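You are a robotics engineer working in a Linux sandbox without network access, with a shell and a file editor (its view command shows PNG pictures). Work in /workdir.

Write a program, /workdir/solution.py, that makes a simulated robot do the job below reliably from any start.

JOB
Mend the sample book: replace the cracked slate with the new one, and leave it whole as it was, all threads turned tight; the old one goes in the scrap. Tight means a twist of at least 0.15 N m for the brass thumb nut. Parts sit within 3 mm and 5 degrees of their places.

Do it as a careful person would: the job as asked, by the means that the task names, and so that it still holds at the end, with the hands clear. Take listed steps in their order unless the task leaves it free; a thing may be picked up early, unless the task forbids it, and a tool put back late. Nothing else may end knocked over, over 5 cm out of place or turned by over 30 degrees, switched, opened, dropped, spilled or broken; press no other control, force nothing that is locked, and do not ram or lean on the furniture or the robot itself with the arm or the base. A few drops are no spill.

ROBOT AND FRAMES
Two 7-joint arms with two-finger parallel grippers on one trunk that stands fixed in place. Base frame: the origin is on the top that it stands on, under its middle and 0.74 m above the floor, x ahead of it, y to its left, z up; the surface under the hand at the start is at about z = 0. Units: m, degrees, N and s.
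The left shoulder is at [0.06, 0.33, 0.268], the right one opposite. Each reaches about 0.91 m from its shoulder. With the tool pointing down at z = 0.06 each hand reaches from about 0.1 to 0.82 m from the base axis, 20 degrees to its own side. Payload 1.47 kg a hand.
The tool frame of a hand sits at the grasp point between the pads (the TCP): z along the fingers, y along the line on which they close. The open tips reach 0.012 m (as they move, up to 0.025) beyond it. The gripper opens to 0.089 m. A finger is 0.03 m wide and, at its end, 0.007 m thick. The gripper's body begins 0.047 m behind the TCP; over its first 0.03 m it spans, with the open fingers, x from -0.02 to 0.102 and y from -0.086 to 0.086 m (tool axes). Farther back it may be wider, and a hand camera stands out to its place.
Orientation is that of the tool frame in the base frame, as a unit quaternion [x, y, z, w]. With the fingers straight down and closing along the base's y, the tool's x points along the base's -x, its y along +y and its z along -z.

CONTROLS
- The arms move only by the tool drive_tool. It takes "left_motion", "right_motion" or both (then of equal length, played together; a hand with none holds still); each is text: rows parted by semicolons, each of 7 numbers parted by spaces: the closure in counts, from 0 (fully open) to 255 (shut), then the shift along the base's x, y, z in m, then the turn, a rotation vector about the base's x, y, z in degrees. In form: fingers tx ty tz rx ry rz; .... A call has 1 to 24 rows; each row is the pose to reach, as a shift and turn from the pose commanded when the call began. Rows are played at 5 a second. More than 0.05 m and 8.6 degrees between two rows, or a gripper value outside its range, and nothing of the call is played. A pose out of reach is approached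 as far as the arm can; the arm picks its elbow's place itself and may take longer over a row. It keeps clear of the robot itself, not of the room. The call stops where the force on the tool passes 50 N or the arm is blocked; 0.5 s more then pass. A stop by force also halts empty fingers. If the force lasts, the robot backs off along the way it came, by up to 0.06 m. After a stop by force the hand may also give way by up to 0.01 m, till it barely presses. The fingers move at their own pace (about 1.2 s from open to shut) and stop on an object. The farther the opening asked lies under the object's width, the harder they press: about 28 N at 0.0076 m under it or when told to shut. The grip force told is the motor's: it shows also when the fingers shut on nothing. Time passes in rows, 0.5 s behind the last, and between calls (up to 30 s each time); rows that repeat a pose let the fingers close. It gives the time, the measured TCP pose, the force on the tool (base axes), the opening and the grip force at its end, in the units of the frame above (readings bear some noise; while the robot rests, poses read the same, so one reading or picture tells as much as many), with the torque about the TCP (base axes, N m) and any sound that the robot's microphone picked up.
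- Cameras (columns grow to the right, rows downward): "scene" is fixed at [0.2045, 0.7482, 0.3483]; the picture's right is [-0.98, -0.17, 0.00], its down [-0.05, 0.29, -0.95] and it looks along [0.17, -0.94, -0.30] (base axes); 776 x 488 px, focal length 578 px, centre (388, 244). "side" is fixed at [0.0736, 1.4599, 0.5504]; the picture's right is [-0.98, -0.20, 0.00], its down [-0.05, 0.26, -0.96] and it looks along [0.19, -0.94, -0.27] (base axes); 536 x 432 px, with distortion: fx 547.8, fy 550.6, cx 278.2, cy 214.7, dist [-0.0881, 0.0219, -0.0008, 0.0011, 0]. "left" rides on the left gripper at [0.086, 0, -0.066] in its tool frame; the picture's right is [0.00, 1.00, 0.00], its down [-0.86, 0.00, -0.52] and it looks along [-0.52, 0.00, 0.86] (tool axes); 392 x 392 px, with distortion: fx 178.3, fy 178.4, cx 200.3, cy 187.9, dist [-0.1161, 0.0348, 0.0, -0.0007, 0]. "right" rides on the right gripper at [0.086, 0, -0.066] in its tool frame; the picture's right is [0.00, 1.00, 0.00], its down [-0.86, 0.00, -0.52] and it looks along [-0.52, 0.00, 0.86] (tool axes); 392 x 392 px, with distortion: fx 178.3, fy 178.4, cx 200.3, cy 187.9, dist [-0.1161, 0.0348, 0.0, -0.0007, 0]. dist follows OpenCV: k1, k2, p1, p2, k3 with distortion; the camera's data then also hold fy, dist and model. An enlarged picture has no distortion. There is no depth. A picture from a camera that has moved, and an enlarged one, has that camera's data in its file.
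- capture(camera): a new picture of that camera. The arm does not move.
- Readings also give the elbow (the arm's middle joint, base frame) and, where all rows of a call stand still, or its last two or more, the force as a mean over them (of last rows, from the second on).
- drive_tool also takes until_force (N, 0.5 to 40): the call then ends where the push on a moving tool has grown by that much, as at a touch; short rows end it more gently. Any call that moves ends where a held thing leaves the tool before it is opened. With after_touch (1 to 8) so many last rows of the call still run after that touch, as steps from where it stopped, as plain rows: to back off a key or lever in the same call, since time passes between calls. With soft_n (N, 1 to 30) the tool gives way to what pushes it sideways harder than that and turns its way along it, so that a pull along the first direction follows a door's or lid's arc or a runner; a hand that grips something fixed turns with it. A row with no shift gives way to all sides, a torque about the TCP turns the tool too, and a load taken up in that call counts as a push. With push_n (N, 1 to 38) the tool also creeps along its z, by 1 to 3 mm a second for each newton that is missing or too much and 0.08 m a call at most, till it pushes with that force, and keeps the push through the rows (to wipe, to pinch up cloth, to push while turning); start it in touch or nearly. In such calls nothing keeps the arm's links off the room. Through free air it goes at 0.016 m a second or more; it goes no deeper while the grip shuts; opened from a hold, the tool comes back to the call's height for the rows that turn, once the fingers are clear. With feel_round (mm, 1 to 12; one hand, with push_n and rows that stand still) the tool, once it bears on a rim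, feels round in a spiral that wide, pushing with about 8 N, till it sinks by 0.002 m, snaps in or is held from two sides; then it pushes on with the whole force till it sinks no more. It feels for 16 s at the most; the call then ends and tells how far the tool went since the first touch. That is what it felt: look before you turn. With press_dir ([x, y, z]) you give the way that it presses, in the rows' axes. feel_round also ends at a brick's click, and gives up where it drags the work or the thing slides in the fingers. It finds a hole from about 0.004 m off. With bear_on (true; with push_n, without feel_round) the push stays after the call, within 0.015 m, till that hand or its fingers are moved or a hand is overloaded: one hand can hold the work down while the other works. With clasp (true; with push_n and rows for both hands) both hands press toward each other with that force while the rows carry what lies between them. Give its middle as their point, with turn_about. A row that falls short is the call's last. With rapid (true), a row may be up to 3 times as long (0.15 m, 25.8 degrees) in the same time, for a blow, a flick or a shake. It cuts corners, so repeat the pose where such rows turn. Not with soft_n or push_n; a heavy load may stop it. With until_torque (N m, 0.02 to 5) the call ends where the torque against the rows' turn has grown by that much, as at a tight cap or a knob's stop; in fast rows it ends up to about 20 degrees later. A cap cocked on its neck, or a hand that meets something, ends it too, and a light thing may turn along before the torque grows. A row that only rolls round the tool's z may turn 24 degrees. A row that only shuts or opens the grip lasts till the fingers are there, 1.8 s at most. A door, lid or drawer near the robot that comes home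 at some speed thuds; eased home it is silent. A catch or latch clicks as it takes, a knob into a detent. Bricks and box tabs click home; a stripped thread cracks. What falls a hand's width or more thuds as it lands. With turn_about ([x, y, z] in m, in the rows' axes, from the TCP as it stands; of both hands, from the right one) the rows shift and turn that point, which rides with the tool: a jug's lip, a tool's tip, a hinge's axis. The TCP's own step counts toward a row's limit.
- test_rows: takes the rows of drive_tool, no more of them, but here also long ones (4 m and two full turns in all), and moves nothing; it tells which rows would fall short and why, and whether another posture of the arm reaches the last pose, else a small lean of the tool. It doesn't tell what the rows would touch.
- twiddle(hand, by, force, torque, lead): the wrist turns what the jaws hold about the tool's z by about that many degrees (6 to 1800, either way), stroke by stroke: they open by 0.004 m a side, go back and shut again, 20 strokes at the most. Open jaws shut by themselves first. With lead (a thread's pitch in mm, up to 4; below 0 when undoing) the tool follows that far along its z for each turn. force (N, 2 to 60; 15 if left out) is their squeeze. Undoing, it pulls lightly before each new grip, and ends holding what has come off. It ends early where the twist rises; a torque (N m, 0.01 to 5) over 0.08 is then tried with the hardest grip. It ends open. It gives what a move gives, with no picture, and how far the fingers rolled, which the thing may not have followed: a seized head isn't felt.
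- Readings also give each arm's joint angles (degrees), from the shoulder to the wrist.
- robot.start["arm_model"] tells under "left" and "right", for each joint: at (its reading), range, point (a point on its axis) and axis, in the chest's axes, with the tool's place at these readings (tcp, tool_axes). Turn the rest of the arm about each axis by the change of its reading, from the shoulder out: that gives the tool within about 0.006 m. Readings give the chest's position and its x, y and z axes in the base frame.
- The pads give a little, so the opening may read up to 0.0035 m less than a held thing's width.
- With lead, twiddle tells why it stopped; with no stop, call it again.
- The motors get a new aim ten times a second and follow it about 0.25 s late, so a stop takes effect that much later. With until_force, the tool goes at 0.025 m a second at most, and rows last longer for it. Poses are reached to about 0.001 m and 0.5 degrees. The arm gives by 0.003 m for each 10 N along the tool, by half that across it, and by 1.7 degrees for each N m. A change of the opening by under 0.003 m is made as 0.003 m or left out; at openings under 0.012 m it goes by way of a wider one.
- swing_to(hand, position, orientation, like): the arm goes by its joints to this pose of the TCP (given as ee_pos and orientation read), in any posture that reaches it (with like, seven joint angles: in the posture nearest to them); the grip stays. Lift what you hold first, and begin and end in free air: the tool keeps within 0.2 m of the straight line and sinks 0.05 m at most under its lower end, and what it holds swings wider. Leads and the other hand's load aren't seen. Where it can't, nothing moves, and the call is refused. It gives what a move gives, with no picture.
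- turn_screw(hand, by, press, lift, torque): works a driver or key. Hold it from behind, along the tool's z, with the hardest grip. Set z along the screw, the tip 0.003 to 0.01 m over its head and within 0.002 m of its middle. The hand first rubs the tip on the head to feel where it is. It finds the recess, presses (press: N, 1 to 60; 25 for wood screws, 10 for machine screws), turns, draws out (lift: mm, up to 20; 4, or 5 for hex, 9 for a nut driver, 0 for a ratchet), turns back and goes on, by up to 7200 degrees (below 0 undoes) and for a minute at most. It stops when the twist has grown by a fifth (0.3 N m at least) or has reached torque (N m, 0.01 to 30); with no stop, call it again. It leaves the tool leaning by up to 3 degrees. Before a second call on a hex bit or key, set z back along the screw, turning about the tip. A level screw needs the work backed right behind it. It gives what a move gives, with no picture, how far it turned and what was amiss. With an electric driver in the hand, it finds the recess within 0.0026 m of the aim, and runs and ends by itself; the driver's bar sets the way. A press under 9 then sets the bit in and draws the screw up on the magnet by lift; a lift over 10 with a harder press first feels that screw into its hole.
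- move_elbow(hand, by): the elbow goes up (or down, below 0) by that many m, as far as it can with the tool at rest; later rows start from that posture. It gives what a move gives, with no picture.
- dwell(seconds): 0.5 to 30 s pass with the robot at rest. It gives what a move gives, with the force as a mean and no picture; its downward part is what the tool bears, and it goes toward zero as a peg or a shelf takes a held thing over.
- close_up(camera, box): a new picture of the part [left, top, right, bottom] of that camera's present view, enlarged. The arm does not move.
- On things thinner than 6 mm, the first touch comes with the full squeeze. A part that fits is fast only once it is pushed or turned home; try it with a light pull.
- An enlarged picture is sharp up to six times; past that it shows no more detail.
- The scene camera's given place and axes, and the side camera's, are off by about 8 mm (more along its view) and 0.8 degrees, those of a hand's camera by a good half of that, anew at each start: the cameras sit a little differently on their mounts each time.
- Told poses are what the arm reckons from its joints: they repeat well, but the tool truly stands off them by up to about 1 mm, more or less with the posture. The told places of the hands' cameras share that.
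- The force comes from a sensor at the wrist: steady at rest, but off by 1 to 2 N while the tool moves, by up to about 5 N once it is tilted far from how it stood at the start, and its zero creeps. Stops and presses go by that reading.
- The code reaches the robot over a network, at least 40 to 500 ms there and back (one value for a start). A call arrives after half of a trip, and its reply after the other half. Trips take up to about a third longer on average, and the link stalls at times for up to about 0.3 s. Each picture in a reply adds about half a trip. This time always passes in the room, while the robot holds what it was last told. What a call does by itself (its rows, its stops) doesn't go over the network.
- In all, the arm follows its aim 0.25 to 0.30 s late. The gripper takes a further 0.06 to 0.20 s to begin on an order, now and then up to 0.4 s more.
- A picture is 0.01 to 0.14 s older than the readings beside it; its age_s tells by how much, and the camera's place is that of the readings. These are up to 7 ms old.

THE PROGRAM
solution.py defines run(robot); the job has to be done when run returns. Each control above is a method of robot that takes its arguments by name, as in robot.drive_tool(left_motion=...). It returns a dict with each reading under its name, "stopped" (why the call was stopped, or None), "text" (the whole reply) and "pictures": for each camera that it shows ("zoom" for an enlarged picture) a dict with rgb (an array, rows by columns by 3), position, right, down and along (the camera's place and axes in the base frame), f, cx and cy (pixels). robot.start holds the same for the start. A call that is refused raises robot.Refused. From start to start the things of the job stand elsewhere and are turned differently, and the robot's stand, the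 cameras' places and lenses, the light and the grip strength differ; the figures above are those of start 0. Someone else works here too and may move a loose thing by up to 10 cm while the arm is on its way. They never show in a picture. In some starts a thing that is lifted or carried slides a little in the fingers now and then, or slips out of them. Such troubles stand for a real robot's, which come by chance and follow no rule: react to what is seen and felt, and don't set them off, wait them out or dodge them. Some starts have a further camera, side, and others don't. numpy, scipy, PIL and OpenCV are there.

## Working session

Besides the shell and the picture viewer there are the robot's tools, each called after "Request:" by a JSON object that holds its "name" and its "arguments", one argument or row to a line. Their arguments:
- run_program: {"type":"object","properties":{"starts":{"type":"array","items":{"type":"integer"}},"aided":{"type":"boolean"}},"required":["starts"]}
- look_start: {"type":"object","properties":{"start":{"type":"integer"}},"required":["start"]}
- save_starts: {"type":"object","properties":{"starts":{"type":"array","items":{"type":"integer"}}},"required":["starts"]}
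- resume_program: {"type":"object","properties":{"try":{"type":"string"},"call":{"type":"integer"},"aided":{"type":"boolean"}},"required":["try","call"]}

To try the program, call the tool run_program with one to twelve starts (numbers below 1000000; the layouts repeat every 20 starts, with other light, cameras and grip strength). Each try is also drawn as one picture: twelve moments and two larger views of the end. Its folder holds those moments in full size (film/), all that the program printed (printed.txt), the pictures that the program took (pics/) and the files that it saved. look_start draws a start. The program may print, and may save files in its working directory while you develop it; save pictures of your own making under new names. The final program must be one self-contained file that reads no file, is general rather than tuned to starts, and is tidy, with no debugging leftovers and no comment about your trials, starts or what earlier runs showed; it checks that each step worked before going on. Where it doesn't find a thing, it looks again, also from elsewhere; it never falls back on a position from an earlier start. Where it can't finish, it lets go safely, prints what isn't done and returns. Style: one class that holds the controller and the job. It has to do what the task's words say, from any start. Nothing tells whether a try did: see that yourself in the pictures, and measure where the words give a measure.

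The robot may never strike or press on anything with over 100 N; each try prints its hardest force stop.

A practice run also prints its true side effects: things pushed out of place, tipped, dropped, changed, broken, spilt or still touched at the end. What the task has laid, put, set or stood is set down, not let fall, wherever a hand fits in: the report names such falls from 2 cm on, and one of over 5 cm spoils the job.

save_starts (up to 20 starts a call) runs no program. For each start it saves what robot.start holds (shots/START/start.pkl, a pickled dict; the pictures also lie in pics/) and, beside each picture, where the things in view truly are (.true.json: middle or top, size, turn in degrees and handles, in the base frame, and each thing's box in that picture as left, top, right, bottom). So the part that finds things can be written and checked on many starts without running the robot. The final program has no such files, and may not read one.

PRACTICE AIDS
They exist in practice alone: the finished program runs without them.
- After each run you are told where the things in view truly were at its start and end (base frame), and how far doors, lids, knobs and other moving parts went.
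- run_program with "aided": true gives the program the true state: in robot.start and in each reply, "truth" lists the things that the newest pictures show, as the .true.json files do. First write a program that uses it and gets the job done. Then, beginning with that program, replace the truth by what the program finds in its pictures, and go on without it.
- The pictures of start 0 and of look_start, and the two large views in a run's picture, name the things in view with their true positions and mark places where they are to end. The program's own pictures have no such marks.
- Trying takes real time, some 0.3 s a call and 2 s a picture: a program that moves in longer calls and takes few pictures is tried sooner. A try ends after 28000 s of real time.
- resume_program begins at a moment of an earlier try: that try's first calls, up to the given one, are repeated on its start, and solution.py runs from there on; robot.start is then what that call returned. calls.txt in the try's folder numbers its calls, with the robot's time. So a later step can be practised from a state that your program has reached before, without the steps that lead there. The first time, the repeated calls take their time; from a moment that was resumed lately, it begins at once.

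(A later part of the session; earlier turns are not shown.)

```bash
cd /workdir && sed -n 420,900p main.py
```

```text
        if self.held is None or self.held is thing:
            return view.clear
        length, width, depth = SIZE[self.held.shape]
        box = np.vstack([self.corners(length + 0.008, width + 0.004, z) for z in (0.001, -depth)])
        return view.clear * self.uncovered(view, [self.carry(self.tool() @ self.in_hand, box)])

    @staticmethod
    def likeness(colours, colour, spread):
        """From 0 to 1, how nearly the pixels are of this colour, in light or in shade."""
        hue = np.linalg.norm(colours[..., :2] - colour[:2], axis=-1) / spread
        shade = (colours[..., 2] - colour[2]) / (0.3 + 2 * spread)
        return (1 / (1 + hue ** 4 + shade ** 4)).astype(np.float32)

    def bare_table(self, view):
        return self.likeness(view.colours, np.array([0.0, 0.0, -0.15]), 0.1)

    def paper(self, view, darkest=-0.3):
        return self.likeness(view.colours, PAPER, 0.09) * (view.colours[..., 2] > darkest)

    def coloured_like(self, view, thing):
        if thing.colour is None:
            return 1 - np.maximum(self.paper(view), self.bare_table(view))
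        spread = 0.3 if thing.shape == 'nut' else 0.06 + 0.25 * np.linalg.norm(thing.colour[:2])
        return self.likeness(view.colours, thing.colour, spread)

    # ------------------------------------------------------------------ finding things in a picture

    def stencils(self, shape, yaw, cell):
        """Weights, on a grid of this cell, for a thing's own colour and for the paper of its label."""
        length, width, _ = SIZE[shape]
        half = math.ceil((math.hypot(length, width) / 2 + 0.014) / cell)
        x, y = np.mgrid[-half:half + 1, -half:half + 1] * cell
        cos, sin = math.cos(math.radians(yaw)), math.sin(math.radians(yaw))
        x, y = cos * x + sin * y, cos * y - sin * x
        outside = np.hypot(x, y) - length / 2 if shape == 'nut' else np.maximum(abs(x) - length / 2, abs(y) - width / 2)
        label = (abs(x - LABEL_CENTRE[0]) < LABEL_SIZE[0] / 2) & (abs(y) < LABEL_SIZE[1] / 2) & (shape == 'plate')
        body, ring = (outside < 0) & ~label, (outside > 0.002) & (outside < 0.012)
        own = body / body.sum() - ring / ring.sum()
        if shape != 'plate':
            return [np.float32(own)]
        return [np.float32(0.6 * own), np.float32(0.4 * (label / label.sum() - body / body.sum()))]

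    def candidates(self, view, thing, centre, span, height, count=1):
        """The likeliest poses of a thing that lies level at this height within span of centre."""
        cell = 0.0015 if thing.shape == 'nut' else 0.002 if span < 0.1 else 0.003
        half = math.ceil((span + SIZE[thing.shape][0] / 2) / cell)
        grid = np.moveaxis(np.mgrid[-half:half + 1, -half:half + 1], 0, -1) * cell + centre
        pixels = self.project(view, np.dstack([grid, np.full(grid.shape[:2], height)]))
        clear = self.clear_for(view, thing)
        layers = [self.sample(np.float32((layer - 0.5) * clear), pixels)
                  for layer in (self.coloured_like(view, thing), self.paper(view))]
        best, best_yaw = np.full(grid.shape[:2], -1.0), np.zeros(grid.shape[:2])
        for yaw in range(0, {'plate': 360, 'tray': 180, 'nut': 1}[thing.shape], 4):
            score = sum(cv2.filter2D(layer, -1, stencil, borderType=cv2.BORDER_CONSTANT)
                        for layer, stencil in zip(layers, self.stencils(thing.shape, yaw, cell)))
            best_yaw[score > best], best = yaw, np.maximum(best, score)
        best[np.linalg.norm(grid - centre, axis=2) > span] = -1
        poses = []
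        while len(poses) < count and best.max() > 0.3:
            peak = np.unravel_index(np.argmax(best), best.shape)
            poses.append(self.frame((*grid[peak], height), best_yaw[peak]))
            best[np.linalg.norm(grid - grid[peak], axis=2) < 0.05] = -1
        return poses

    def quadrangles(self, view):
        """The corners of the white patches in a view that could be labels, with thin spurs cut off."""
        for darkest in (-0.1, -0.4):
            mask = np.uint8(self.paper(view, darkest) * view.clear > 0.5)
            for contour in cv2.findContours(mask, cv2.RETR_EXTERNAL, cv2.CHAIN_APPROX_NONE)[0]:
                if cv2.contourArea(contour) < 250:
                    continue
                patch = cv2.drawContours(np.zeros_like(mask), [contour], -1, 1, cv2.FILLED)
                size = 1 + 2 * int(0.4 * cv2.distanceTransform(patch, cv2.DIST_L2, 3).max())
                core = cv2.morphologyEx(patch, cv2.MORPH_OPEN, cv2.getStructuringElement(cv2.MORPH_ELLIPSE, (size, size)))
                outline = max(cv2.findContours(core, cv2.RETR_EXTERNAL, cv2.CHAIN_APPROX_NONE)[0], key=len)[:, 0]
                centre, sides, angle = cv2.minAreaRect(outline)
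                along, across = ((outline - centre) @ self.frame((0, 0, 0), angle)[:2, :2] / np.maximum(sides, 1)).T
                lines = []
                for depth, run in ((along, across), (-across, along), (-along, across), (across, along)):
                    points = outline[(depth > 0.2) & (abs(run) < 0.75 * depth)]
                    if len(points) > 3:
                        dx, dy, x, y = cv2.fitLine(points, cv2.DIST_HUBER, 0, 0.01, 0.01)[:, 0]
                        lines.append(np.array([dy, -dx, dx * y - dy * x]))
                if len(lines) == 4:
                    corners = np.cross(lines, np.roll(lines, 1, axis=0))
                    yield np.float64(corners[:, :2] / corners[:, 2:])

    def label_poses(self, view):
        """The poses of level or leaning plates whose labels could show in an enlarged view; the most level first."""
        lens, poses = view.lens, []
        matrix = np.array([[lens['f'], 0, lens['cx'] - 0.5], [0, lens['f'], lens['cy'] - 0.5], [0, 0, 1]])
        for quadrangle, first in itertools.product(self.quadrangles(view), range(4)):
            _, turns, shifts, errors = cv2.solvePnPGeneric(
                self.corners(*LABEL_SIZE), np.roll(quadrangle, first, axis=0), matrix, None, flags=cv2.SOLVEPNP_IPPE)
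            for turn, shift, error in zip(turns, shifts, errors):
                pose = self.camera(view) @ self.nudge(np.r_[shift[:, 0], turn[:, 0]])
                pose = pose @ self.frame(np.negative(LABEL_CENTRE))
                known = any(self.gap(pose, other) < 0.004 and abs(self.turn(pose, other)).max() < 4 for other in poses)
                if error < 2.5 and pose[2, 2] > 0.7 and -0.025 < pose[2, 3] < 0.12 and not known:
                    poses.append(pose)
        return sorted(poses, key=self.tilt)

    @staticmethod
    def rectangle(length, width, spacing, spare):
        """Points along a rectangle's sides, but for its corners; their outward normals; their sides' numbers."""
        points, normals, sides = [], [], []
        for side, (x, y) in enumerate(((1, 0), (-1, 0), (0, 1), (0, -1))):
            run = width if x else length
            for along in np.linspace(spare - run / 2, run / 2 - spare, round(run / spacing)):
                points.append((x * length / 2 + along * y, y * width / 2 + along * x, 0.0))
                normals.append((x, y, 0.0))
                sides.append(side)
        return np.array(points), np.array(normals), np.array(sides)

    def edges(self, view, shape, pose):
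        """A shape's edges in this view: points, the ways from their plain side across them, and their numbers.

        A plate and the nut are traced from the top face out to the outline (edges 0 to 3), a plate only where
        no wall shows and also in to its label (4 to 7). The tray is traced from the table in to its silhouette.
        """
        length, width, depth = SIZE[shape]
        if shape == 'nut':
            angles = np.radians(np.arange(-45, 315, 5))
            outward = np.column_stack([np.cos(angles), np.sin(angles), np.zeros(len(angles))])
            return outward * length / 2, outward, np.arange(len(angles)) * 4 // len(angles)
        rim, outward, sides = self.rectangle(length, width, 0.003, 0.004 if shape == 'plate' else 0.014)
        sight = (np.linalg.inv(pose) @ self.camera(view))[:3, 3] - rim
        wall = np.sum(sight * outward, axis=1) / sight[:, 2]
        rim[wall > 0, 2] = -depth
        if shape == 'tray':
            return rim, -outward, sides
        sharp = wall < 0.06
        label, from_label, label_sides = self.rectangle(*LABEL_SIZE, 0.002, 0.003)
        return (np.vstack([rim[sharp], label + LABEL_CENTRE]), np.vstack([outward[sharp], -from_label]),
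                np.r_[sides[sharp], label_sides + 4])

    def trace(self, view, thing, pose, reach):
        """Where each edge of the thing truly lies in the view, sought within reach of where the pose puts it."""
        points, ways, edges = self.edges(view, thing.shape, pose)
        tangents, steps = np.cross(ways, (0, 0, 1.0)), np.linspace(-reach, reach, 41)
        lines = points[:, None] + steps[:, None] * ways[:, None]
        strands = [self.project(view, self.carry(pose, lines + side * tangents[:, None]))
                   for side in (0.0, -0.0007, 0.0007)]
        visible = self.sample(self.clear_for(view, thing), strands[0])[:, 4:21].min(1) > 0.99
        colours, rgb = (sum(self.sample(image, strand) for strand in strands) / 3 for image in (view.colours, view.rgb))
        weights = (1, 1, {'plate': 1.0, 'nut': 0.6, 'tray': 0.25}[thing.shape])
        departed = np.linalg.norm((colours - colours[:, :4].mean(1, keepdims=True)) * weights, axis=2) > 0.18
        first = np.argmax(departed, axis=1)[:, None]
        slope = np.linalg.norm(np.gradient(cv2.GaussianBlur(rgb, (7, 1), 1.5), axis=1), axis=2)
        per_step = np.linalg.norm(strands[0][:, 21] - strands[0][:, 20], axis=1)[:, None]
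        index = np.arange(len(steps))
        slope *= abs(index - first) <= 2 + 2.5 / per_step
        slope = np.maximum(slope - 0.5 * slope.max(1, keepdims=True), 0) + 1e-9
        offsets = (slope * steps).sum(1) / slope.sum(1)
        seen = self.project(view, self.carry(pose, points + offsets[:, None] * ways))
        along = strands[2][:, 20] - strands[1][:, 20]
        across = np.column_stack([-along[:, 1], along[:, 0]]) / (np.linalg.norm(along, axis=1)[:, None] + 1e-9)
        across *= np.sign(np.sum(across * (strands[0][:, 21] - strands[0][:, 20]), axis=1))[:, None]
        found = visible & departed.any(1)
        return SimpleNamespace(points=points[found], edges=edges[found], seen=seen[found], across=across[found],
                               visible=np.bincount(edges[visible], minlength=8))

    def misfit(self, view, marks, pose, bleed, camera=None):
        """Pixels from the traced edges to the pose's, where outline and label may each bleed a little."""
        pixels = self.project(view, self.carry(pose, marks.points), camera)
        return np.sum((pixels - marks.seen) * marks.across, axis=1) + bleed[marks.edges // 4]

    @staticmethod
    def solve(misfits, start, slack, scale):
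        """The values, each within about its slack of zero, that make most misfits small against scale."""
        def residuals(values):
            return np.r_[scale * np.arcsinh(misfits(values) / scale), values / slack]

        return least_squares(residuals, start, x_scale='jac', max_nfev=30).x

    def fit(self, view, thing, guess, height_slack=0.004, tilt_slack=1.5):
        """The pose near guess that lays the thing's edges on the view's; None if they do not match."""
        plate = thing.shape == 'plate'
        tilt_slack = math.radians(tilt_slack if plate else 0.01)
        slack = np.array([1, 1, height_slack, tilt_slack, tilt_slack, 1e-4 if thing.shape == 'nut' else 1, 0.3, 0.3])
        change = np.zeros(8)
        for reach in (0.005 if thing.shape == 'nut' else 0.008, 0.005, 0.003, 0.002):
            marks = self.trace(view, thing, guess @ self.nudge(change), reach)
            if len(marks.points) < 16:
                return None
            change = self.solve(lambda trial: self.misfit(view, marks, guess @ self.nudge(trial), trial[6:]),
                                change, slack, 100 * reach)
        pose = guess @ self.nudge(change)
        good = abs(self.misfit(view, marks, pose, change[6:])) < (1.3 if plate else 2.0)
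        matched = np.bincount(marks.edges[good], minlength=8)
        confirmed = (matched >= 4) & (matched >= 0.4 * marks.visible)
        if matched.sum() < 0.6 * marks.visible.sum() or np.sum(~confirmed & (marks.visible >= 8)) > 1:
            return None
        if plate:
            end_known = confirmed[:2].any() or (thing is self.held and confirmed[2:6].all())
            placed = end_known and confirmed[4:6].any() and confirmed[[2, 3, 6, 7]].sum() >= 2
            return pose if placed and confirmed.sum() >= 5 else None
        return pose if confirmed.sum() >= 3 or (thing is self.held and confirmed.sum() >= 2) else None

    def colour_of(self, view, thing, pose):
        """A plate's colour, taken beside its label."""
        points = [[(x, y, 0) for x in np.linspace(-0.075, 0.045, 25)] for y in (-0.018, 0.018)]
        pixels = self.project(view, self.carry(pose, points))
        clear = self.sample(self.clear_for(view, thing), pixels) > 0.99
        return np.median(self.sample(view.colours, pixels)[clear], axis=0) if clear.any() else np.zeros(3)

    def claimed(self, pose, thing):
        """Whether another thing that could be mistaken for this one is known to lie there."""
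        return any(other is not self.held and (thing.colour is None or other.colour is thing.colour)
                   and self.gap(pose, other.pose, axes=2) < 0.04 for other in self.others(thing))

    def measure(self, view, thing, guess, span=0.04):
        """The thing's pose in an enlarged view, at or near guess; None if it is not there."""
        def starts():
            yield guess, {}
            if thing.shape == 'plate':
                for pose in self.label_poses(view):
                    yield pose, {'height_slack': 0.01, 'tilt_slack': 10.0}
            for height in (guess[2, 3], *((0.03, 0.055, NUT_TOP) if thing is self.nut else ())):
                for pose in self.candidates(view, thing, guess[:2, 3], span, height):
                    yield pose, {}

        for start, slack in starts():
            pose = self.fit(view, thing, start, **slack)
            if pose is None or self.claimed(pose, thing):
                continue
            if thing.shape != 'plate':
                return pose
            colour = self.colour_of(view, thing, pose)
            if thing.colour is None and abs(pose[2, 3] - guess[2, 3]) < 0.007:
                thing.colour = colour
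            if thing.colour is not None and np.linalg.norm((colour - thing.colour)[:2]) < 0.16:
                return pose
        return None

    def silhouette_pose(self, views, thing, place):
        """The pose, however tilted, in which a thing near place best covers its colour in several views; or None."""
        depth = SIZE[thing.shape][2]
        body = self.vertices(thing.shape) + (0, 0, depth / 2)
        layers = [(2 * self.coloured_like(view, thing) - 1) * view.clear for view in views]
        grid = np.moveaxis(np.mgrid[-0.12:0.12:0.003, -0.12:0.12:0.003, 0.003:0.1:0.003], 0, -1) + (*place[:2, 3], 0)
        votes = sum(self.sample(cv2.blur(layer, (21, 21)), self.project(view, grid.reshape(len(grid), -1, 3)))
                    for view, layer in zip(views, layers))
        start = self.frame(grid.reshape(-1, 3)[np.argmax(votes)])

        def covered(change, row_sums):
            points = self.carry(start @ self.nudge(change), body)
            return sum(self.enclosed(sums, self.project(view, points)) for view, sums in zip(views, row_sums))

        against = [-np.cumsum(layer, axis=1) for layer in layers]
        simplex = np.vstack([np.zeros(6), np.diag([0.004] * 3 + [0.3] * 3)])
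        turns = [(0, 0, 0)] + [lean * np.array([math.cos(way), math.sin(way), 0]) for lean in (0.6, 1.3)
                               for way in np.radians(range(0, 360, 60))]
        best = min((minimize(covered, np.zeros(6), (against,), method='Nelder-Mead',
                             options={'initial_simplex': simplex + np.r_[0, 0, 0, turn], 'maxfev': 250})
                    for turn in turns), key=lambda result: result.fun)
        if -best.fun <= 0.4 * covered(best.x, [np.cumsum(view.clear, axis=1) for view in views]):
            return None
        pose = start @ self.nudge(best.x)
        return (pose if pose[2, 2] > 0 else pose @ FINGERS_DOWN) @ self.frame((0, 0, depth / 2))

    @staticmethod
    def enclosed(row_sums, pixels):
        """The sum of an image, given summed along its rows, over the convex hull of pixels."""
        hull = cv2.convexHull(np.float32(pixels))[:, 0]
        hull = np.roll(hull, -np.argmin(hull[:, 1]), axis=0)
        bottom, (height, width) = np.argmax(hull[:, 1]), row_sums.shape
        rows = np.arange(max(0, math.ceil(hull[0, 1])), min(height, math.ceil(hull[bottom, 1])))
        sides = [np.interp(rows, side[:, 1], side[:, 0]) for side in (hull[:bottom + 1], np.vstack([hull[bottom:], hull[:1]])[::-1])]
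        left, right = (row_sums[rows, np.clip(np.rint(edge).astype(int), 0, width - 1)]
                       for edge in (np.minimum(*sides), np.maximum(*sides)))
        return float(np.sum(right - left))

    # ------------------------------------------------------------------ the map of the table

    @staticmethod
    def map_points():
        return np.stack(np.meshgrid(MAP_X, MAP_Y, [0.0], indexing='ij'), -1)[:, :, 0]

    @staticmethod
    def on_map(layer, xy):
        index = np.rint((xy - (MAP_X[0], MAP_Y[0])) / CELL).astype(int)
        return layer[np.clip(index[..., 0], 0, len(MAP_X) - 1), np.clip(index[..., 1], 0, len(MAP_Y) - 1)]

    @staticmethod
    def clearance(blocked):
        return cv2.distanceTransform(np.uint8(~blocked), cv2.DIST_L2, 5) * CELL

    def others(self, thing):
        return [other for other in self.things if other is not thing and other.pose is not None]

    def footprint(self, thing, margin=0.0):
        length, width, _ = BACK_SIZE if thing is self.top else SIZE[thing.shape]
        local = self.carry(np.linalg.inv(self.level(thing.pose)), self.map_points())
        return (abs(local[..., 0]) < length / 2 + margin) & (abs(local[..., 1]) < width / 2 + margin)

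    def taken(self, but, margin=0.0):
        """The cells under the things of the job, other than one."""
        return np.any([self.footprint(thing, margin) for thing in self.others(but)], axis=0)

    def pegs(self):
        """The post and the pin as boxes: the pose of the top face and the size of each."""
        book = self.level(self.top.pose, 0.0)
        return [(book @ self.frame((x, 0, top)), (width, width, top))
                for x, width, top in ((POST_X, POST_WIDTH, POST_TOP), (PIN_X, PIN_WIDTH, PIN_TOP))]

    def room(self, points, but):
        """The distance from each point to the things of the job, other than one; below 0 inside them."""
        length, width, depth = SIZE['tray']
        under_top = self.top.pose[2, 3] - SIZE['plate'][2]
        boxes = self.pegs() + [(self.level(self.top.pose, BACK_SIZE[2]), BACK_SIZE),
                               (self.level(self.top.pose, under_top), (*SIZE['plate'][:2], under_top))]
        for side in (-0.5, 0.5):
            boxes += [(self.tray.pose @ self.frame((side * (length - TRAY_WALL), 0, 0)), (TRAY_WALL, width, depth)),
                      (self.tray.pose @ self.frame((0, side * (width - TRAY_WALL), 0)), (length, TRAY_WALL, depth))]
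        boxes += [(thing.pose, SIZE[thing.shape]) for thing in self.others(but) if thing is not self.tray]
        nearest = np.inf
        for pose, size in boxes:
            excess = abs(self.carry(np.linalg.inv(pose), points) + (0, 0, size[2] / 2)) - np.array(size) / 2
            distance = np.linalg.norm(np.maximum(excess, 0), axis=-1) + np.minimum(excess.max(-1), 0)
            nearest = np.minimum(nearest, distance)
        return nearest

    def hand_room(self, tool, opening, but):
        """The least distance from the hand to the things, other than one; 0 where it would touch the table."""
        tip = self.finger_reach(opening)
        points = [(x, y, -0.047) for x in np.linspace(-0.02, 0.102, 16) for y in np.linspace(-0.06, 0.06, 16)]
        for back in np.linspace(0, tip + 0.047, 18):
            thickness = np.interp(back, (0, 0.04, 0.05), (0.007, 0.015, 0.022))
            points += [(x, side * (opening / 2 + y), tip - back)
                       for x in np.linspace(-0.015, 0.015, 7) for y in (0.001, thickness) for side in (-1, 1)]
        points = self.carry(tool, points)
        return self.room(points, but).min() if points[:, 2].min() > 0 else 0.0

    def goals(self, thing):
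        """The poses, all as good, in which a thing is to end."""
        if thing is self.nut:
            post = self.level(self.top.pose, NUT_TOP) @ self.frame((POST_X, 0, 0))
            return [post @ self.frame((0, 0, 0), yaw) for yaw in range(0, 360, 30)]
        if thing is self.cracked_slate:
            floor = self.level(self.tray.pose, TRAY_FLOOR + SIZE['plate'][2])
            return [floor @ self.frame((x, y, 0), yaw) for x, y in ((0, 0), (0.015, 0), (-0.015, 0)) for yaw in (0, 180)]
        return [self.shifted(self.top.pose, z=SIZE['plate'][2])]

    def delivers(self, thing, hold, stance, spare=0.0):
        """The goals of a thing that the arm reaches in a stance, if hold is the tool's pose in the thing's frame."""
        return [goal for goal in self.goals(thing) if self.reaches(goal @ hold, stance, spare)]

    def free_spot(self, thing):
        """A pose in which to lay the held thing down: roomy, near, and handy for taking it on to its goal."""
        room = self.clearance(~self.free | self.taken(thing) | self.footprint(self.top, 0.03))
        headroom = self.clearance(self.tall | self.footprint(self.top))
        length, width, depth = SIZE[thing.shape]
        needs = [(x, y) for x in np.linspace(-length / 2, length / 2, 5) for y in (-width / 2, width / 2)]
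        needs += [(x, side * (width / 2 + 0.018)) for x in (-0.015, 0.015) for side in (-1, 1)]
        body = [(x, y) for x in (-0.035, 0.035, 0.105) for y in (-0.08, 0.0, 0.08)]
        spots = self.map_points()[::2, ::2, :2].reshape(-1, 2)
        spots = spots[(self.on_map(room, spots) > width / 2) & (spots[:, 0] > TRUNK_KEEP_OUT)]
        lying = self.level(FINGERS_DOWN @ self.in_hand)
        onward = [(way, stance) for way in (0, 180) for stance in REACH
                  if self.delivers(thing, self.frame((0, 0, 0), way), stance)]
        best_cost, best = np.inf, None
        for yaw in range(0, 360, 10):
            offset = self.frame((0, 0, 0), yaw) @ lying
            tools = spots - offset[:2, 3]
            space = np.minimum(
                self.on_map(room, spots[:, None] + np.array(needs) @ offset[:2, :2].T).min(1),
                self.on_map(headroom, tools[:, None] + np.array(body) @ self.frame((0, 0, 0), yaw)[:2, :2].T).min(1) + 0.015)
            handy = np.any([self.leeway(spots, self.yaw(offset) + way, stance) > 0.02 for way, stance in onward], axis=0)
            usable = (space > 0.012) & (self.leeway(tools, yaw, self.stance) > 0.02)
            cost = (np.linalg.norm(tools - self.aim[:2, 3], axis=1) - 8 * np.minimum(space, 0.04) + 1.0 * ~handy
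                    + 0.0005 * abs(self.wrap(yaw - self.yaw(self.aim))) + np.where(usable, 0, np.inf))
            if cost.min() < best_cost:
                best_cost, best = cost.min(), self.frame((*spots[np.argmin(cost)], depth), self.yaw(offset))
        if best is None:
            raise RuntimeError('there is no room to lay the %s down' % thing.name)
        return best

    # ------------------------------------------------------------------ looking for things

    def lookouts(self):
        """High tool poses from which the camera sees the whole of the table's front."""
        lean = self.nudge(np.radians([0, 0, 0, 0, 10, 0]))
        ahead = [self.upright((0.36, y), 0.44, 0.0) @ lean for y in (-0.17, 0.1, -0.45)]
        return ahead + [pose @ self.frame((-0.04, 0, 0.06), turn) for pose, turn in zip(ahead, (40, -40, 40))]

    def sightings(self, view, thing, height):
        """Where a wide view seems to show a thing that lies at this height."""
        return [pose for pose in self.candidates(view, thing, np.array([0.33, -0.17]), 0.52, height, count=3)
                if not self.claimed(pose, thing)]

    def survey(self):
        """Find the book, the new slate and the tray, and map the bare table."""
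        wanted = [(self.top, COVER_TOP), (self.new_slate, SIZE['plate'][2]), (self.tray, SIZE['tray'][2])]
        for number, lookout in enumerate(self.lookouts()):
            self.travel(lookout)
            view = self.look()
            self.free |= self.sample(self.bare_table(view) * view.clear, self.project(view, self.map_points())) > 0.5
            for thing, height in wanted:
                for guess in self.sightings(view, thing, height) if thing.pose is None else []:
                    pose = self.measure(self.look(guess, thing.shape, 0.03), thing, guess)
                    if pose is not None and abs(pose[2, 3] - height) < 0.025:
                        thing.pose = self.level(pose, height)
                        break
            if number >= 2 and all(thing.pose is not None for thing, _ in wanted):
                break
        for thing, _ in wanted:
            if thing.pose is None:
                raise RuntimeError('the %s is nowhere to be seen' % thing.name)
        self.free = cv2.morphologyEx(np.uint8(self.free), cv2.MORPH_CLOSE, np.ones((3, 3), np.uint8)) > 0
        self.free |= self.taken(None, 0.025)
        self.tall = ~self.free & ~self.footprint(self.top, 0.07)

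    def note(self, thing, pose):
        """Remember a thing's measured pose; gives how far that is from the one before."""
        moved = self.gap(pose, thing.pose, axes=2)
        if thing is self.top or thing is self.tray:
            thing.pose = self.level(pose, thing.pose[2, 3])
        elif self.tilt(pose) < 2.5 and pose[2, 2] > 0:
            resting = SIZE[thing.shape][2]
            thing.pose = self.level(pose, resting if pose[2, 3] < resting + 0.0025 else None)
        else:
            thing.pose = pose
        return moved

    def examine(self, thing, place):
        """Look at a place from three sides in turn, to make a thing out near it. False if it is not there."""
        distance, azimuth = self.polar(place[:2, 3])
        views = []
        for wrist in (0.0, -75.0, 75.0):
            self.travel(self.from_polar(np.clip(distance, 0.24, 0.6), azimuth, 0.22, wrist))
            views.append(self.look(place, thing.shape, 0.1))
            pose = self.measure(views[-1], thing, place, span=0.12)
            if pose is not None:
                pose = self.measure(self.look(pose, thing.shape), thing, pose)
            if pose is not None:
                break
        else:
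            pose = self.silhouette_pose(views, thing, place) if thing is self.nut else None
        if pose is not None:
            self.note(thing, pose)
        return pose is not None

    def search(self, thing):
        """Find a thing that is not as it was: first near its last place, then from high up."""
        self.take_stance(0)
        self.set_opening(FULL_OPENING)
        if self.examine(thing, thing.pose):
            return
        for lookout in self.lookouts():
            self.travel(lookout)
            places = self.sightings(self.look(), thing, thing.pose[2, 3])
            for place in sorted(places, key=lambda pose: self.gap(pose, thing.pose)):
                if self.examine(thing, place):
                    return
        raise RuntimeError('the %s is nowhere to be seen' % thing.name)

    def calibrate(self):
        """Work out how the hand's camera truly sits, from pictures of the cover taken all round."""
        cover, sightings = self.top, []
        distance, azimuth = self.polar(cover.pose[:2, 3])
        distance = np.clip(distance, REACH[0][0] + 0.01, REACH[0][1] - 0.04)
        for wrist, aside in ((-75, 0.04), (-25, -0.05), (25, 0.05), (75, -0.04)):
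            self.travel(self.from_polar(distance, azimuth + math.degrees(aside / distance), 0.18, wrist))
            view = self.look(cover.pose, 'plate', 0.03)
            pose = self.measure(view, cover, cover.pose)
            if pose is not None and self.gap(pose, cover.pose) < 0.025:
                sightings.append((view, self.trace(view, cover, pose, 0.002)))
        if len(sightings) < 3:
            self.search(cover)
            return False

        def unpack(values):
            return self.nudge(values[:6]), cover.pose @ self.nudge([*values[6:8], 0, 0, 0, values[8]])

        def misfits(values):
            error, pose = unpack(values)
            return [self.misfit(view, marks, pose, values[9:], view.told @ error) for view, marks in sightings]

        values, slack = np.zeros(11), np.repeat([0.02, 1.0, 0.3], [6, 3, 2])
        for scale in (5.0, 0.3):
```

```bash
cd /workdir && sed -n 900,1436p main.py
```

```text
        for scale in (5.0, 0.3):
            values = self.solve(lambda trial: np.concatenate(misfits(trial)), values, slack, scale)
        if max(np.median(abs(misfit)) for misfit in misfits(values)) > 0.7:
            self.search(cover)
            return False
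        self.mount_error, cover.pose = unpack(values)
        return True

    def locate(self, thing):
        """Hover over a thing and measure its pose; look round for it if it is not as it was."""
        for _ in range(3):
            grips = self.grips(thing)
            if not grips:
                break
            stance, grip = grips[0]
            self.take_stance(stance)
            self.travel(self.upright(grip[:2, 3], HOVER_HEIGHT, self.yaw(grip)))
            pose = self.measure(self.look(thing.pose, thing.shape), thing, thing.pose)
            if pose is None:
                break
            if self.note(thing, pose) < 0.02:
                return
        self.search(thing)

    def locate_past_load(self, thing, yaw, aside):
        """Measure the book's or the tray's pose from beside it, past the load, with the tool at about this yaw."""
        room, headroom = self.clearance(self.taken(self.held)), self.clearance(self.tall)

        def cost(tool):
            xy = tool[:2, 3]
            return (self.gap(tool, self.aim) - 10 * min(self.on_map(room, xy), 0.045)
                    - 10 * min(self.on_map(headroom, xy), 0.12) + 10 * (not self.reaches(tool, self.stance, 0.003)))

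        for _ in range(3):
            way = 180 * (abs(self.wrap(yaw - self.yaw(thing.pose))) > 90)
            over = self.upright(thing.pose[:2, 3], CARRY_HEIGHT, self.yaw(thing.pose) + way)
            beside = [over @ self.frame((back, side * aside, 0)) for back in (-0.025, 0.01) for side in (-1, 1)]
            self.travel(min(beside[:2] if any(self.reaches(tool, self.stance, 0.003) for tool in beside[:2])
                            else beside, key=cost))
            view = self.look(thing.pose, thing.shape)
            pose = self.measure(view, thing, thing.pose)
            if pose is not None:
                pose = self.fit(view, thing, self.level(pose, thing.pose[2, 3]), height_slack=0.0005, tilt_slack=0.2)
            if pose is None:
                break
            if self.note(thing, pose) < 0.02:
                return
        self.lay_aside()
        self.search(thing)
        raise RuntimeError('the %s was not where it had been' % thing.name)

    def inspect_load(self):
        """Measure how the held thing sits in the fingers. False if it cannot be made out."""
        guess = self.tool() @ self.in_hand
        view = self.look(guess, self.held.shape, 0.012)
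        pose = self.fit(view, self.held, guess, height_slack=0.003 if self.held.shape == 'plate' else 0.001)
        if pose is None and self.held.shape == 'plate':
            pose = self.measure(view, self.held, guess)
        if pose is None or self.gap(pose, guess) > 0.04 or np.linalg.norm(self.turn(guess, pose)) > 45:
            return False
        self.in_hand = np.linalg.inv(self.tool()) @ pose
        if self.tilt(self.in_hand) < 1.5:
            self.in_hand = FINGERS_DOWN @ self.level(FINGERS_DOWN @ self.in_hand)
        return True

    # ------------------------------------------------------------------ taking things up

    def grips(self, thing):
        """The stances and tool poses in which the arm could hold a thing, the handiest first."""
        pose, height = thing.pose, GRIP_HEIGHT[thing.shape]
        if thing.shape == 'plate':
            options = [(abs(x) + 10 * shy, pose @ self.frame((x, 0, height + shy), way) @ FINGERS_DOWN)
                       for x in np.arange(-4, 5) * 0.017 for shy in (0.0, 0.003) for way in (0, 180)]
        else:
            *xy, z = self.carry(pose, (0, 0, -SIZE['nut'][2] / 2))
            lean = math.degrees(math.atan2(pose[1, 2], pose[0, 2]))
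            options = [(0.0, self.upright(xy, z + SIZE['nut'][2] / 2 + height, lean + turn))
                       for turn in range(0, 360, 180 if self.tilt(pose) > 10 else 15)]
        ranked = []
        for (cost, grip), stance in itertools.product(options, REACH):
            leeway = self.leeway(grip[:2, 3], self.yaw(grip), stance)
            if leeway >= 0:
                relayed = not self.delivers(thing, np.linalg.inv(self.level(pose)) @ self.level(grip), stance)
                cost += 0.008 * relayed + 0.002 * (stance != self.stance) + 0.003 * abs(stance) - 0.01 * leeway
                cost += 0.05 * (leeway == 0)
                ranked.append((cost + 0.002 * (1 - math.cos(math.radians(self.yaw(grip) - self.polar(grip[:2, 3])[1]))),
                               stance, grip))
        return [(stance, grip) for _, stance, grip in sorted(ranked, key=lambda option: option[0])]

    def clear_grip(self, thing):
        """The handiest stance, tool pose and opening at which the fingers have room; None if they have none."""
        width = SIZE[thing.shape][1]
        if self.tilt(thing.pose) < 35 or thing is self.nut:
            for (stance, grip), opening in itertools.product(self.grips(thing), (OPENING[thing.shape], width + 0.007)):
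                if (self.hand_room(grip, opening, thing) > 0.0015 * (1 + self.misses)
                        and self.hand_room(grip, width, thing) > 0):
                    return stance, grip, opening
        return None

    def drag_free(self, thing):
        """Slide a thing that leaves the fingers no room away from its neighbours, by pressing on its top."""
        length, width, depth = SIZE[thing.shape]
        outline = self.carry(thing.pose, self.rectangle(length, width, 0.01, 0.0)[0]) * (1, 1, 0) + (0, 0, depth / 2)
        unknown = self.clearance(~self.free)

        def freedom(shift):
            paths = outline + np.linspace(0.25, 1, 4)[:, None, None] * shift
            return np.minimum(self.room(paths, thing), self.on_map(unknown, paths[..., :2])).min(1).sum()

        shifts = [0.03 * np.array([math.cos(angle), math.sin(angle), 0]) for angle in np.radians(range(0, 360, 15))]
        *xy, top = thing.pose[:3, 3]
        touches = [self.upright(xy, top + self.finger_reach(0.0), self.yaw(thing.pose) + turn) for turn in range(0, 360, 30)]
        options = [(freedom(shift) + min(self.hand_room(touch, 0.0, thing), 0.01) - 0.002 * abs(stance), stance, touch, shift)
                   for shift in sorted(shifts, key=freedom)[-6:] for touch in touches for stance in REACH
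                   if self.reaches(touch, stance) and self.reaches(self.shifted(touch, *shift), stance)]
        if not options:
            raise RuntimeError('the %s is out of reach' % thing.name)
        _, stance, touch, shift = max(options, key=lambda option: option[0])
        self.take_stance(stance)
        self.travel(self.at_height(touch, HOVER_HEIGHT))
        self.set_opening(0.0)
        self.move(self.shifted(touch, z=0.025))
        if self.move(self.shifted(touch, z=-0.008), step=0.002, until_force=3.0):
            self.play([self.aim] * 4 + self.line(self.shifted(self.aim, *shift), 0.002, 6.0), push_n=7.0)
            thing.pose = self.shifted(thing.pose, *shift)
        self.rise()
        self.set_opening(OPENING[thing.shape])
        self.misses = 0

    def lower_open_hand(self, stance, grip, opening, thing):
        """Bring the open fingers down either side of a thing."""
        self.take_stance(stance)
        self.travel(self.at_height(grip, max(HOVER_HEIGHT, grip[2, 3] + 0.03)))
        self.set_opening(opening)
        self.move(grip @ self.frame((0, 0, -0.025)))
        if self.move(grip, step=0.005, until_force=5.0) and self.gap(self.tool(), grip) > 0.003:
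            raise RuntimeError('the fingers met something on the way to the %s' % thing.name)

    def close_on(self, thing):
        self.set_opening(0.0)
        if not self.holds(thing):
            raise RuntimeError('the fingers missed the %s' % thing.name)

    def take_up(self, thing):
        """Count a thing as held, and no longer as part of the book."""
        self.held, self.in_hand = thing, np.linalg.inv(self.tool()) @ thing.pose
        if thing is self.top:
            self.top = self.thing('sample', 'plate', None, self.shifted(thing.pose, z=-SIZE['plate'][2]))
            self.things.append(self.top)

    def lift(self):
        """Raise the load just clear of the post, gently while anything may catch it; let go if it is caught."""
        thing, start = self.held, self.aim
        body = self.carry(start @ self.in_hand, self.vertices(thing.shape))
        needed = POST_TOP + 0.012 - body[:, 2].min()
        gently = needed if self.room(body, thing).min() < 0.015 else min(needed, 0.01)
        if gently > 0.003 and self.move(self.shifted(start, z=gently), step=0.005, until_force=7.0):
            self.let_go()
            raise RuntimeError('the %s is caught' % thing.name)
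        self.rise(start[2, 3] + needed)

    def pick(self, thing):
        """Take a thing that has just been located and lift it, or else make room to take it."""
        if thing is self.nut and self.on_post():
            return self.unscrew()
        choice = self.clear_grip(thing)
        if choice is None and thing is self.top:
            raise RuntimeError('the fingers have no room at the book')
        if choice is None:
            return self.drag_free(thing)
        self.misses += thing is not self.top
        self.lower_open_hand(*choice, thing)
        unloaded = self.force()
        self.close_on(thing)
        self.misses = 0
        x, y, _ = (self.force() - unloaded) / SIDE_STIFFNESS
        self.take_up(thing)
        self.move(self.shifted(self.aim, x, y, 0.002))
        self.lift()

    # ------------------------------------------------------------------ putting things down

    def let_go(self):
        thing, self.held = self.held, None
        thing.pose = self.level(self.tool() @ self.in_hand)
        self.set_opening(OPENING[thing.shape])
        self.move(self.aim @ self.frame((0, 0, -0.025)), step=0.008)
        self.rise()

    def carry_over(self, pose):
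        """Bring the load level over a pose, no lower than it is carried now."""
        tool = pose @ np.linalg.inv(self.in_hand)
        self.travel(self.at_height(tool, max(CARRY_HEIGHT, self.aim[2, 3])))

    def lay_down(self, lying):
        """Lay the held thing down in a level pose. False if something is in the way."""
        self.carry_over(lying)
        clear = 0.012 if self.inspect_load() else 0.04
        goal = self.level(self.tool() @ self.in_hand, lying[2, 3]) @ np.linalg.inv(self.in_hand)
        self.move(self.shifted(goal, z=0.045))
        if not self.move(self.shifted(goal, z=clear), step=0.005, until_force=3.0):
            if not self.move(self.shifted(goal, z=-0.007), step=0.0015, until_force=3.0):
                raise RuntimeError('the %s found nothing to rest on' % self.held.name)
        if self.tool()[2, 3] > goal[2, 3] + clear / 2:
            self.lift()
            return False
        self.let_go()
        return True

    def tip_down(self, lying):
        """Set down a thing that is held askew, leaning it so that it settles on a face."""
        thing = self.held
        over = self.upright(lying[:2, 3], CARRY_HEIGHT, self.yaw(lying) - self.yaw(FINGERS_DOWN @ self.in_hand))
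        self.travel(over)
        if self.tilt(self.in_hand) > 50:
            self.move(over @ self.nudge(np.radians([0, 0, 0, 0, 45, 0])))
        lowest = self.carry(self.aim @ self.in_hand, self.vertices(thing.shape))[:, 2].min()
        ground = self.shifted(self.aim, z=-lowest)
        self.move(self.shifted(ground, z=0.025))
        self.move(self.shifted(ground, z=-0.008), step=0.002, until_force=3.0)
        self.let_go()
        thing.pose = self.level(thing.pose, lying[2, 3])
        return True

    def lay_aside(self):
        """Lay the held thing on a free part of the table."""
        thing = self.held
        for _ in range(3):
            spot = self.free_spot(thing)
            if self.lay_down(spot) if self.tilt(self.in_hand) < 20 else self.tip_down(spot):
                return
            thing.pose = spot
            self.free &= ~self.footprint(thing)
        raise RuntimeError('no free place was found for the %s' % thing.name)

    def reachable_goal(self):
        """The goal nearest in turn that the load can be brought to as it is held; None if there is none."""
        hold, now = np.linalg.inv(self.in_hand), self.aim @ self.in_hand
        goals = self.delivers(self.held, hold, self.stance, spare=-0.003) if self.tilt(self.in_hand) < 8 else []
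        return min(goals, key=lambda goal: abs(self.wrap(self.yaw(goal) - self.yaw(now))), default=None)

    def scrap_plate(self):
        """Lay the held plate in the middle of the tray."""
        if self.reachable_goal() is not None:
            self.locate_past_load(self.tray, self.yaw(self.reachable_goal() @ np.linalg.inv(self.in_hand)), 0.125)
        if self.reachable_goal() is None:
            return self.lay_aside()
        if not self.lay_down(self.reachable_goal()):
            raise RuntimeError('something is in the way in the tray')

    def line_up(self, seat):
        """Hold the load just over the post; gives the tool pose that would put it at seat."""
        for _ in range(3):
            self.travel(self.at_height(seat @ np.linalg.inv(self.in_hand), CARRY_HEIGHT))
            before = self.in_hand
            if not self.inspect_load() or self.tilt(self.in_hand) > 8 or abs(self.in_hand[0, 3]) > 0.015:
                break
            if self.gap(before, self.in_hand) < 0.003:
                return seat @ np.linalg.inv(self.in_hand)
        name = self.held.name
        self.lay_aside()
        raise RuntimeError('the %s has shifted in the fingers' % name)

    def grope(self, goal, count, torque):
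        """The goal after one more step of a spiral; given the torque of what bears, only that hole takes the step."""
        angles = np.sqrt(11.0 * np.array([count, count + 1]))
        step = np.diff(0.00014 * angles * np.exp(1j * angles))[0]
        if torque is None:
            return self.shifted(goal, step.real, step.imag)
        plate = goal @ self.in_hand
        span = math.copysign(PIN_X - POST_X, -torque @ plate[:3, 1])
        swing = self.frame((0.6 * step.real, step.imag / 2, 0), math.degrees(step.imag / span))
        return plate @ swing @ np.linalg.inv(self.in_hand)

    def give_way(self, goal, push, torque):
        """The goal, moved as far as a side force has bent the arm and a little farther."""
        gain = 1 + 1.2 / np.linalg.norm(push[:2])
        turned = goal @ self.frame((0, 0, 0), -gain * torque[2] / TWIST_STIFFNESS)
        return self.shifted(turned, *gain * push[:2] / SIDE_STIFFNESS)

    def feed(self, goal, depth):
        """Work the load down the post by this depth: give way to side forces, and peck round where it bears.

        Gives the goal as corrected, and whether the load got there.
        """
        over = POST_TOP + SIZE[self.held.shape][2] - (goal @ self.in_hand)[2, 3]
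        sunk, lag, ledge, count = -0.003, np.zeros(2), np.inf, 0
        self.move(self.shifted(goal, z=over - sunk), step=0.004, rest=3)
        force, moment = self.force(), self.moment()
        while count < 45:
            push, torque, tool, peck = self.force() - force, self.moment() - moment, self.tool(), []
            bears = push[2] > 1.5
            if np.linalg.norm(push[:2]) > 1.0 + 0.4 * bears * push[2]:
                goal = self.give_way(goal, push, torque)
            elif not bears:
                lag = np.clip(lag + 0.5 * (goal - tool)[:2, 3], -0.0012, 0.0012)
            if bears:
                if tool[2, 3] < ledge - 0.0012:
                    ledge, count = tool[2, 3], 0
                goal = self.grope(goal, count, torque if sunk > SIZE['plate'][2] else None)
                peck = [self.shifted(self.aim, z=0.0005 + 0.0004 * push[2])]
                peck += [self.at_height(self.shifted(goal, *lag), peck[0][2, 3])] * 2
                sunk -= 0.0005 * (push[2] > 4.0)
                count += 1
            elif sunk >= depth:
                return self.shifted(goal, *lag), True
            else:
                sunk = min(depth, sunk + 0.0014)
            self.play(peck + [self.shifted(goal, *lag, over - sunk)] * 4)
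        return goal, False

    def slide_home(self, goal):
        """Slide the plate down post and pin, going on from where it rubs. False if it does not get to the stack."""
        for _ in range(8):
            near = self.tool()[2, 3] < goal[2, 3] + 0.005
            if self.move(self.shifted(goal, z=-0.005 if near else 0.003), step=0.001 if near else 0.003, until_force=4.0):
                if abs(self.tool()[2, 3] - goal[2, 3]) < 0.002:
                    return True
                goal = self.at_height(self.aim, goal[2, 3])
            elif near:
                break
        return False

    def thread_plate(self):
        """Put the held plate on the book's post and pin, and let go once it lies on the stack."""
        plate = self.held
        if self.reachable_goal() is not None and abs(self.in_hand[0, 3]) < 0.012:
            self.locate_past_load(self.top, self.yaw(self.top.pose @ np.linalg.inv(self.in_hand)), 0.09)
        if self.reachable_goal() is None or abs(self.in_hand[0, 3]) >= 0.012:
            return self.lay_aside()
        goal, on = self.feed(self.line_up(self.reachable_goal()), POST_TOP - POST_SHOULDER + 0.003)
        if not on or not self.slide_home(goal):
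            raise RuntimeError('the %s does not go home' % plate.name)
        self.let_go()

    # ------------------------------------------------------------------ the nut

    def rolled(self, tool, angle):
        """A tool pose turned anticlockwise, as seen from above, and risen as the thread does."""
        return self.shifted(tool @ self.frame((0, 0, 0), -angle), z=THREAD_PITCH * angle / 360)

    def grasp_nut(self, tightening):
        """Bring the open fingers round the nut on its post; gives that pose and the turn of one stroke."""
        stance = self.grips(self.nut)[0][0]
        first, last = STROKE[stance][::-1] if tightening else STROKE[stance]
        height = np.clip(self.nut.pose[2, 3], NUT_TOP, NUT_TOP + THREAD_LENGTH) + GRIP_HEIGHT['nut']
        grip = self.from_polar(*self.polar(self.nut.pose[:2, 3]), height, first)
        self.lower_open_hand(stance, grip, OPENING['nut'], self.nut)
        return grip, last - first

    def unscrew(self):
        """Turn the nut off its post, stroke by stroke, under a light pull that tells when it is free."""
        nut, pull = self.nut, 0.0012
        grip, stroke = self.grasp_nut(tightening=False)
        for _ in range(math.ceil(9 * 360 / stroke)):
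            self.move(grip, turn_step=22.0, rest=3)
            unloaded = self.force()
            self.close_on(nut)
            self.move(self.shifted(self.rolled(grip, 10.0), z=pull), turn_step=10.0)
            self.move(self.shifted(self.rolled(grip, stroke), z=pull), turn_step=22.0, rest=3)
            if (self.force() - unloaded)[2] > -1.8:
                if not self.move(self.shifted(self.aim, z=0.008), step=0.001, until_force=3.0):
                    nut.pose = self.level(self.shifted(self.tool(), z=-GRIP_HEIGHT['nut']))
                    self.take_up(nut)
                    return self.lift()
            self.set_opening(OPENING['nut'])
            grip = self.at_height(grip, self.rolled(grip, stroke)[2, 3])
        raise RuntimeError('the nut does not come off')

    def start_nut(self):
        """Put the held nut on the post and give it its first turn."""
        if self.reachable_goal() is not None:
            yaws = [self.yaw(self.top.pose) + way for way in (0, 180)]
            self.locate_past_load(self.top, max(yaws, key=lambda yaw: self.leeway(self.top.pose[:2, 3], yaw, self.stance)), 0.06)
        if self.reachable_goal() is None:
            return self.lay_aside()
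        last, first = STROKE[self.stance]
        *post, height = self.reachable_goal()[:3, 3]
        yaw = self.polar(post)[1] + first + self.yaw(FINGERS_DOWN @ self.in_hand)
        goal = self.line_up(self.frame((*post, height + THREAD_LENGTH), yaw))
        goal, on = self.feed(goal, 0.003)
        if not on:
            raise RuntimeError('the nut does not go on the post')
        pressed = self.at_height(goal, min(self.aim[2, 3], self.tool()[2, 3]) - 0.002)
        self.move(pressed, step=0.001)
        self.move(self.rolled(pressed, last - first), turn_step=12.0, until_torque=SNUG_TORQUE)
        self.let_go()

    def tighten(self):
        """Turn the nut down, stroke by stroke, till it twice withstands the tightening torque."""
        grip, stroke = self.grasp_nut(tightening=True)
        for _ in range(math.ceil(9 * 360 / -stroke)):
            self.move(grip, turn_step=22.0)
            self.close_on(self.nut)
            end = self.shifted(self.rolled(grip, stroke), z=-0.0002)
            tight = (self.move(end, turn_step=12.0, until_torque=SNUG_TORQUE)
                     and all(self.move(end, turn_step=2.0, until_torque=TIGHT_TORQUE) for _ in range(2)))
            self.set_opening(OPENING['nut'])
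            if tight:
                self.nut.pose = self.at_height(self.nut.pose, NUT_TOP)
                return self.rise()
            grip = self.at_height(grip, max(self.rolled(grip, stroke)[2, 3], NUT_TOP + GRIP_HEIGHT['nut']))
        self.rise()
        raise RuntimeError('the nut does not come tight')

    # ------------------------------------------------------------------ the job

    def on_post(self):
        seat = self.goals(self.nut)[0]
        return self.gap(self.nut.pose, seat, axes=2) < 0.005 and self.tilt(self.nut.pose) < 15

    def within_tray(self, thing):
        corners = self.carry(np.linalg.inv(self.tray.pose) @ thing.pose, self.vertices(thing.shape))
        return bool(np.all(abs(corners[:, :2]) < np.array(SIZE['tray'][:2]) / 2) and np.all(corners[:, 2] < 0))

    def is_aside(self, thing):
        """Whether a thing lies flat on the table, with room round it."""
        body = self.carry(thing.pose, self.vertices(thing.shape))
        return (body[:, 2].max() < SIZE[thing.shape][2] + 0.006 and self.room(body, thing).min() > 0.02
                and not self.within_tray(thing))

    def is_scrapped(self, plate):
        if self.within_tray(plate):
            self.search(self.tray)
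        return self.within_tray(plate)

    def is_in_book(self, plate):
        """Whether a plate lies in its place on the stack; if so, it counts as the book's top from now on."""
        seat = self.goals(plate)[0]
        if self.gap(plate.pose, seat) > 0.004 or np.linalg.norm(self.turn(plate.pose, seat)) > 3:
            return False
        self.things = self.others(self.top)
        plate.pose, self.top = self.level(plate.pose, seat[2, 3]), plate
        return True

    def recover(self):
        """After a mishap, get the hand clear, with its load if it still has one."""
        if self.held is not None:
            return self.lift()
        if self.closure == 255:
            self.set_opening(min(max(self.width() + 0.014, OPENING['nut']), FULL_OPENING))
        self.rise()

    def attempt(self, step, tries=4):
        """Repeat a step until it reports success."""
        troubled = False
        for _ in range(tries):
            try:
                if troubled:
                    self.recover()
                troubled = False
                if step() is not False:
                    return
            except (RuntimeError, self.robot.Refused) as trouble:
                print('Trying again:', trouble)
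                troubled = True
        raise RuntimeError('a step failed %d times' % tries)

    def bring(self, thing, arrived, put):
        """Move a thing with put until a picture shows that it has arrived."""
        def step():
            if self.held is None:
                self.locate(thing)
                if arrived(thing):
                    return True
                self.pick(thing)
            if self.held is not None:
                self.lay_aside() if self.strained else put()
            return False

        self.attempt(step, tries=20)

    def open_book(self):
        """Take off the nut and the plates down to the cracked slate; gives the plates laid aside."""
        def nut_is_off(nut):
            if self.on_post() or nut.pose[2, 3] < NUT_TOP - 0.01:
                return self.is_aside(nut)
            self.search(self.top)
            return False

        self.nut.pose = self.goals(self.nut)[0]
        self.bring(self.nut, nut_is_off, self.lay_aside)
        lifted = []
        while self.top.pose[2, 3] > BACK_SIZE[2] + SIZE['plate'][2] / 2:
            plate = self.top
            self.attempt(lambda: self.locate(plate))
            if np.linalg.norm((plate.colour - SLATE)[:2]) < 0.15:
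                plate.name, plate.colour, self.cracked_slate = 'cracked slate', self.new_slate.colour, plate
                return lifted
            self.bring(plate, self.is_aside, self.lay_aside)
            lifted.append(plate)
        raise RuntimeError('there is no slate in the book')

    def fasten(self):
        """Screw the nut on. False if it came tight before it was down on the cover."""
        self.bring(self.nut, lambda nut: self.on_post(), self.start_nut)
        self.tighten()
        self.locate(self.nut)
        if self.on_post() and self.nut.pose[2, 3] < NUT_TOP + THREAD_LENGTH / 2:
            return True
        self.bring(self.nut, self.is_aside, self.lay_aside)
        return False

    def mend(self):
        self.attempt(self.make_ready)
        self.attempt(self.survey, tries=2)
        self.attempt(self.calibrate)
        lifted = self.open_book()
        self.to_do.pop(0)
        self.bring(self.cracked_slate, self.is_scrapped, self.scrap_plate)
        self.to_do.pop(0)
        self.bring(self.new_slate, self.is_in_book, self.thread_plate)
        self.to_do.pop(0)
        for plate in reversed(lifted):
            self.bring(plate, self.is_in_book, self.thread_plate)
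        self.to_do.pop(0)
        self.attempt(self.fasten)
        self.to_do.pop(0)

    def withdraw(self):
        """Lay down what the hand holds, and lift it clear."""
        self.recover()
        if self.held is not None:
            self.lay_aside()
        self.rise(HOVER_HEIGHT + 0.06)

    def run(self):
        for stage in (self.mend, lambda: self.attempt(self.withdraw)):
            try:
                stage()
            except RuntimeError as trouble:
                print('Stopped:', trouble)
        print('Not done: ' + '; '.join(self.to_do) if self.to_do else 'The book is mended.')


def run(robot):
    BookMender(robot).run()
```

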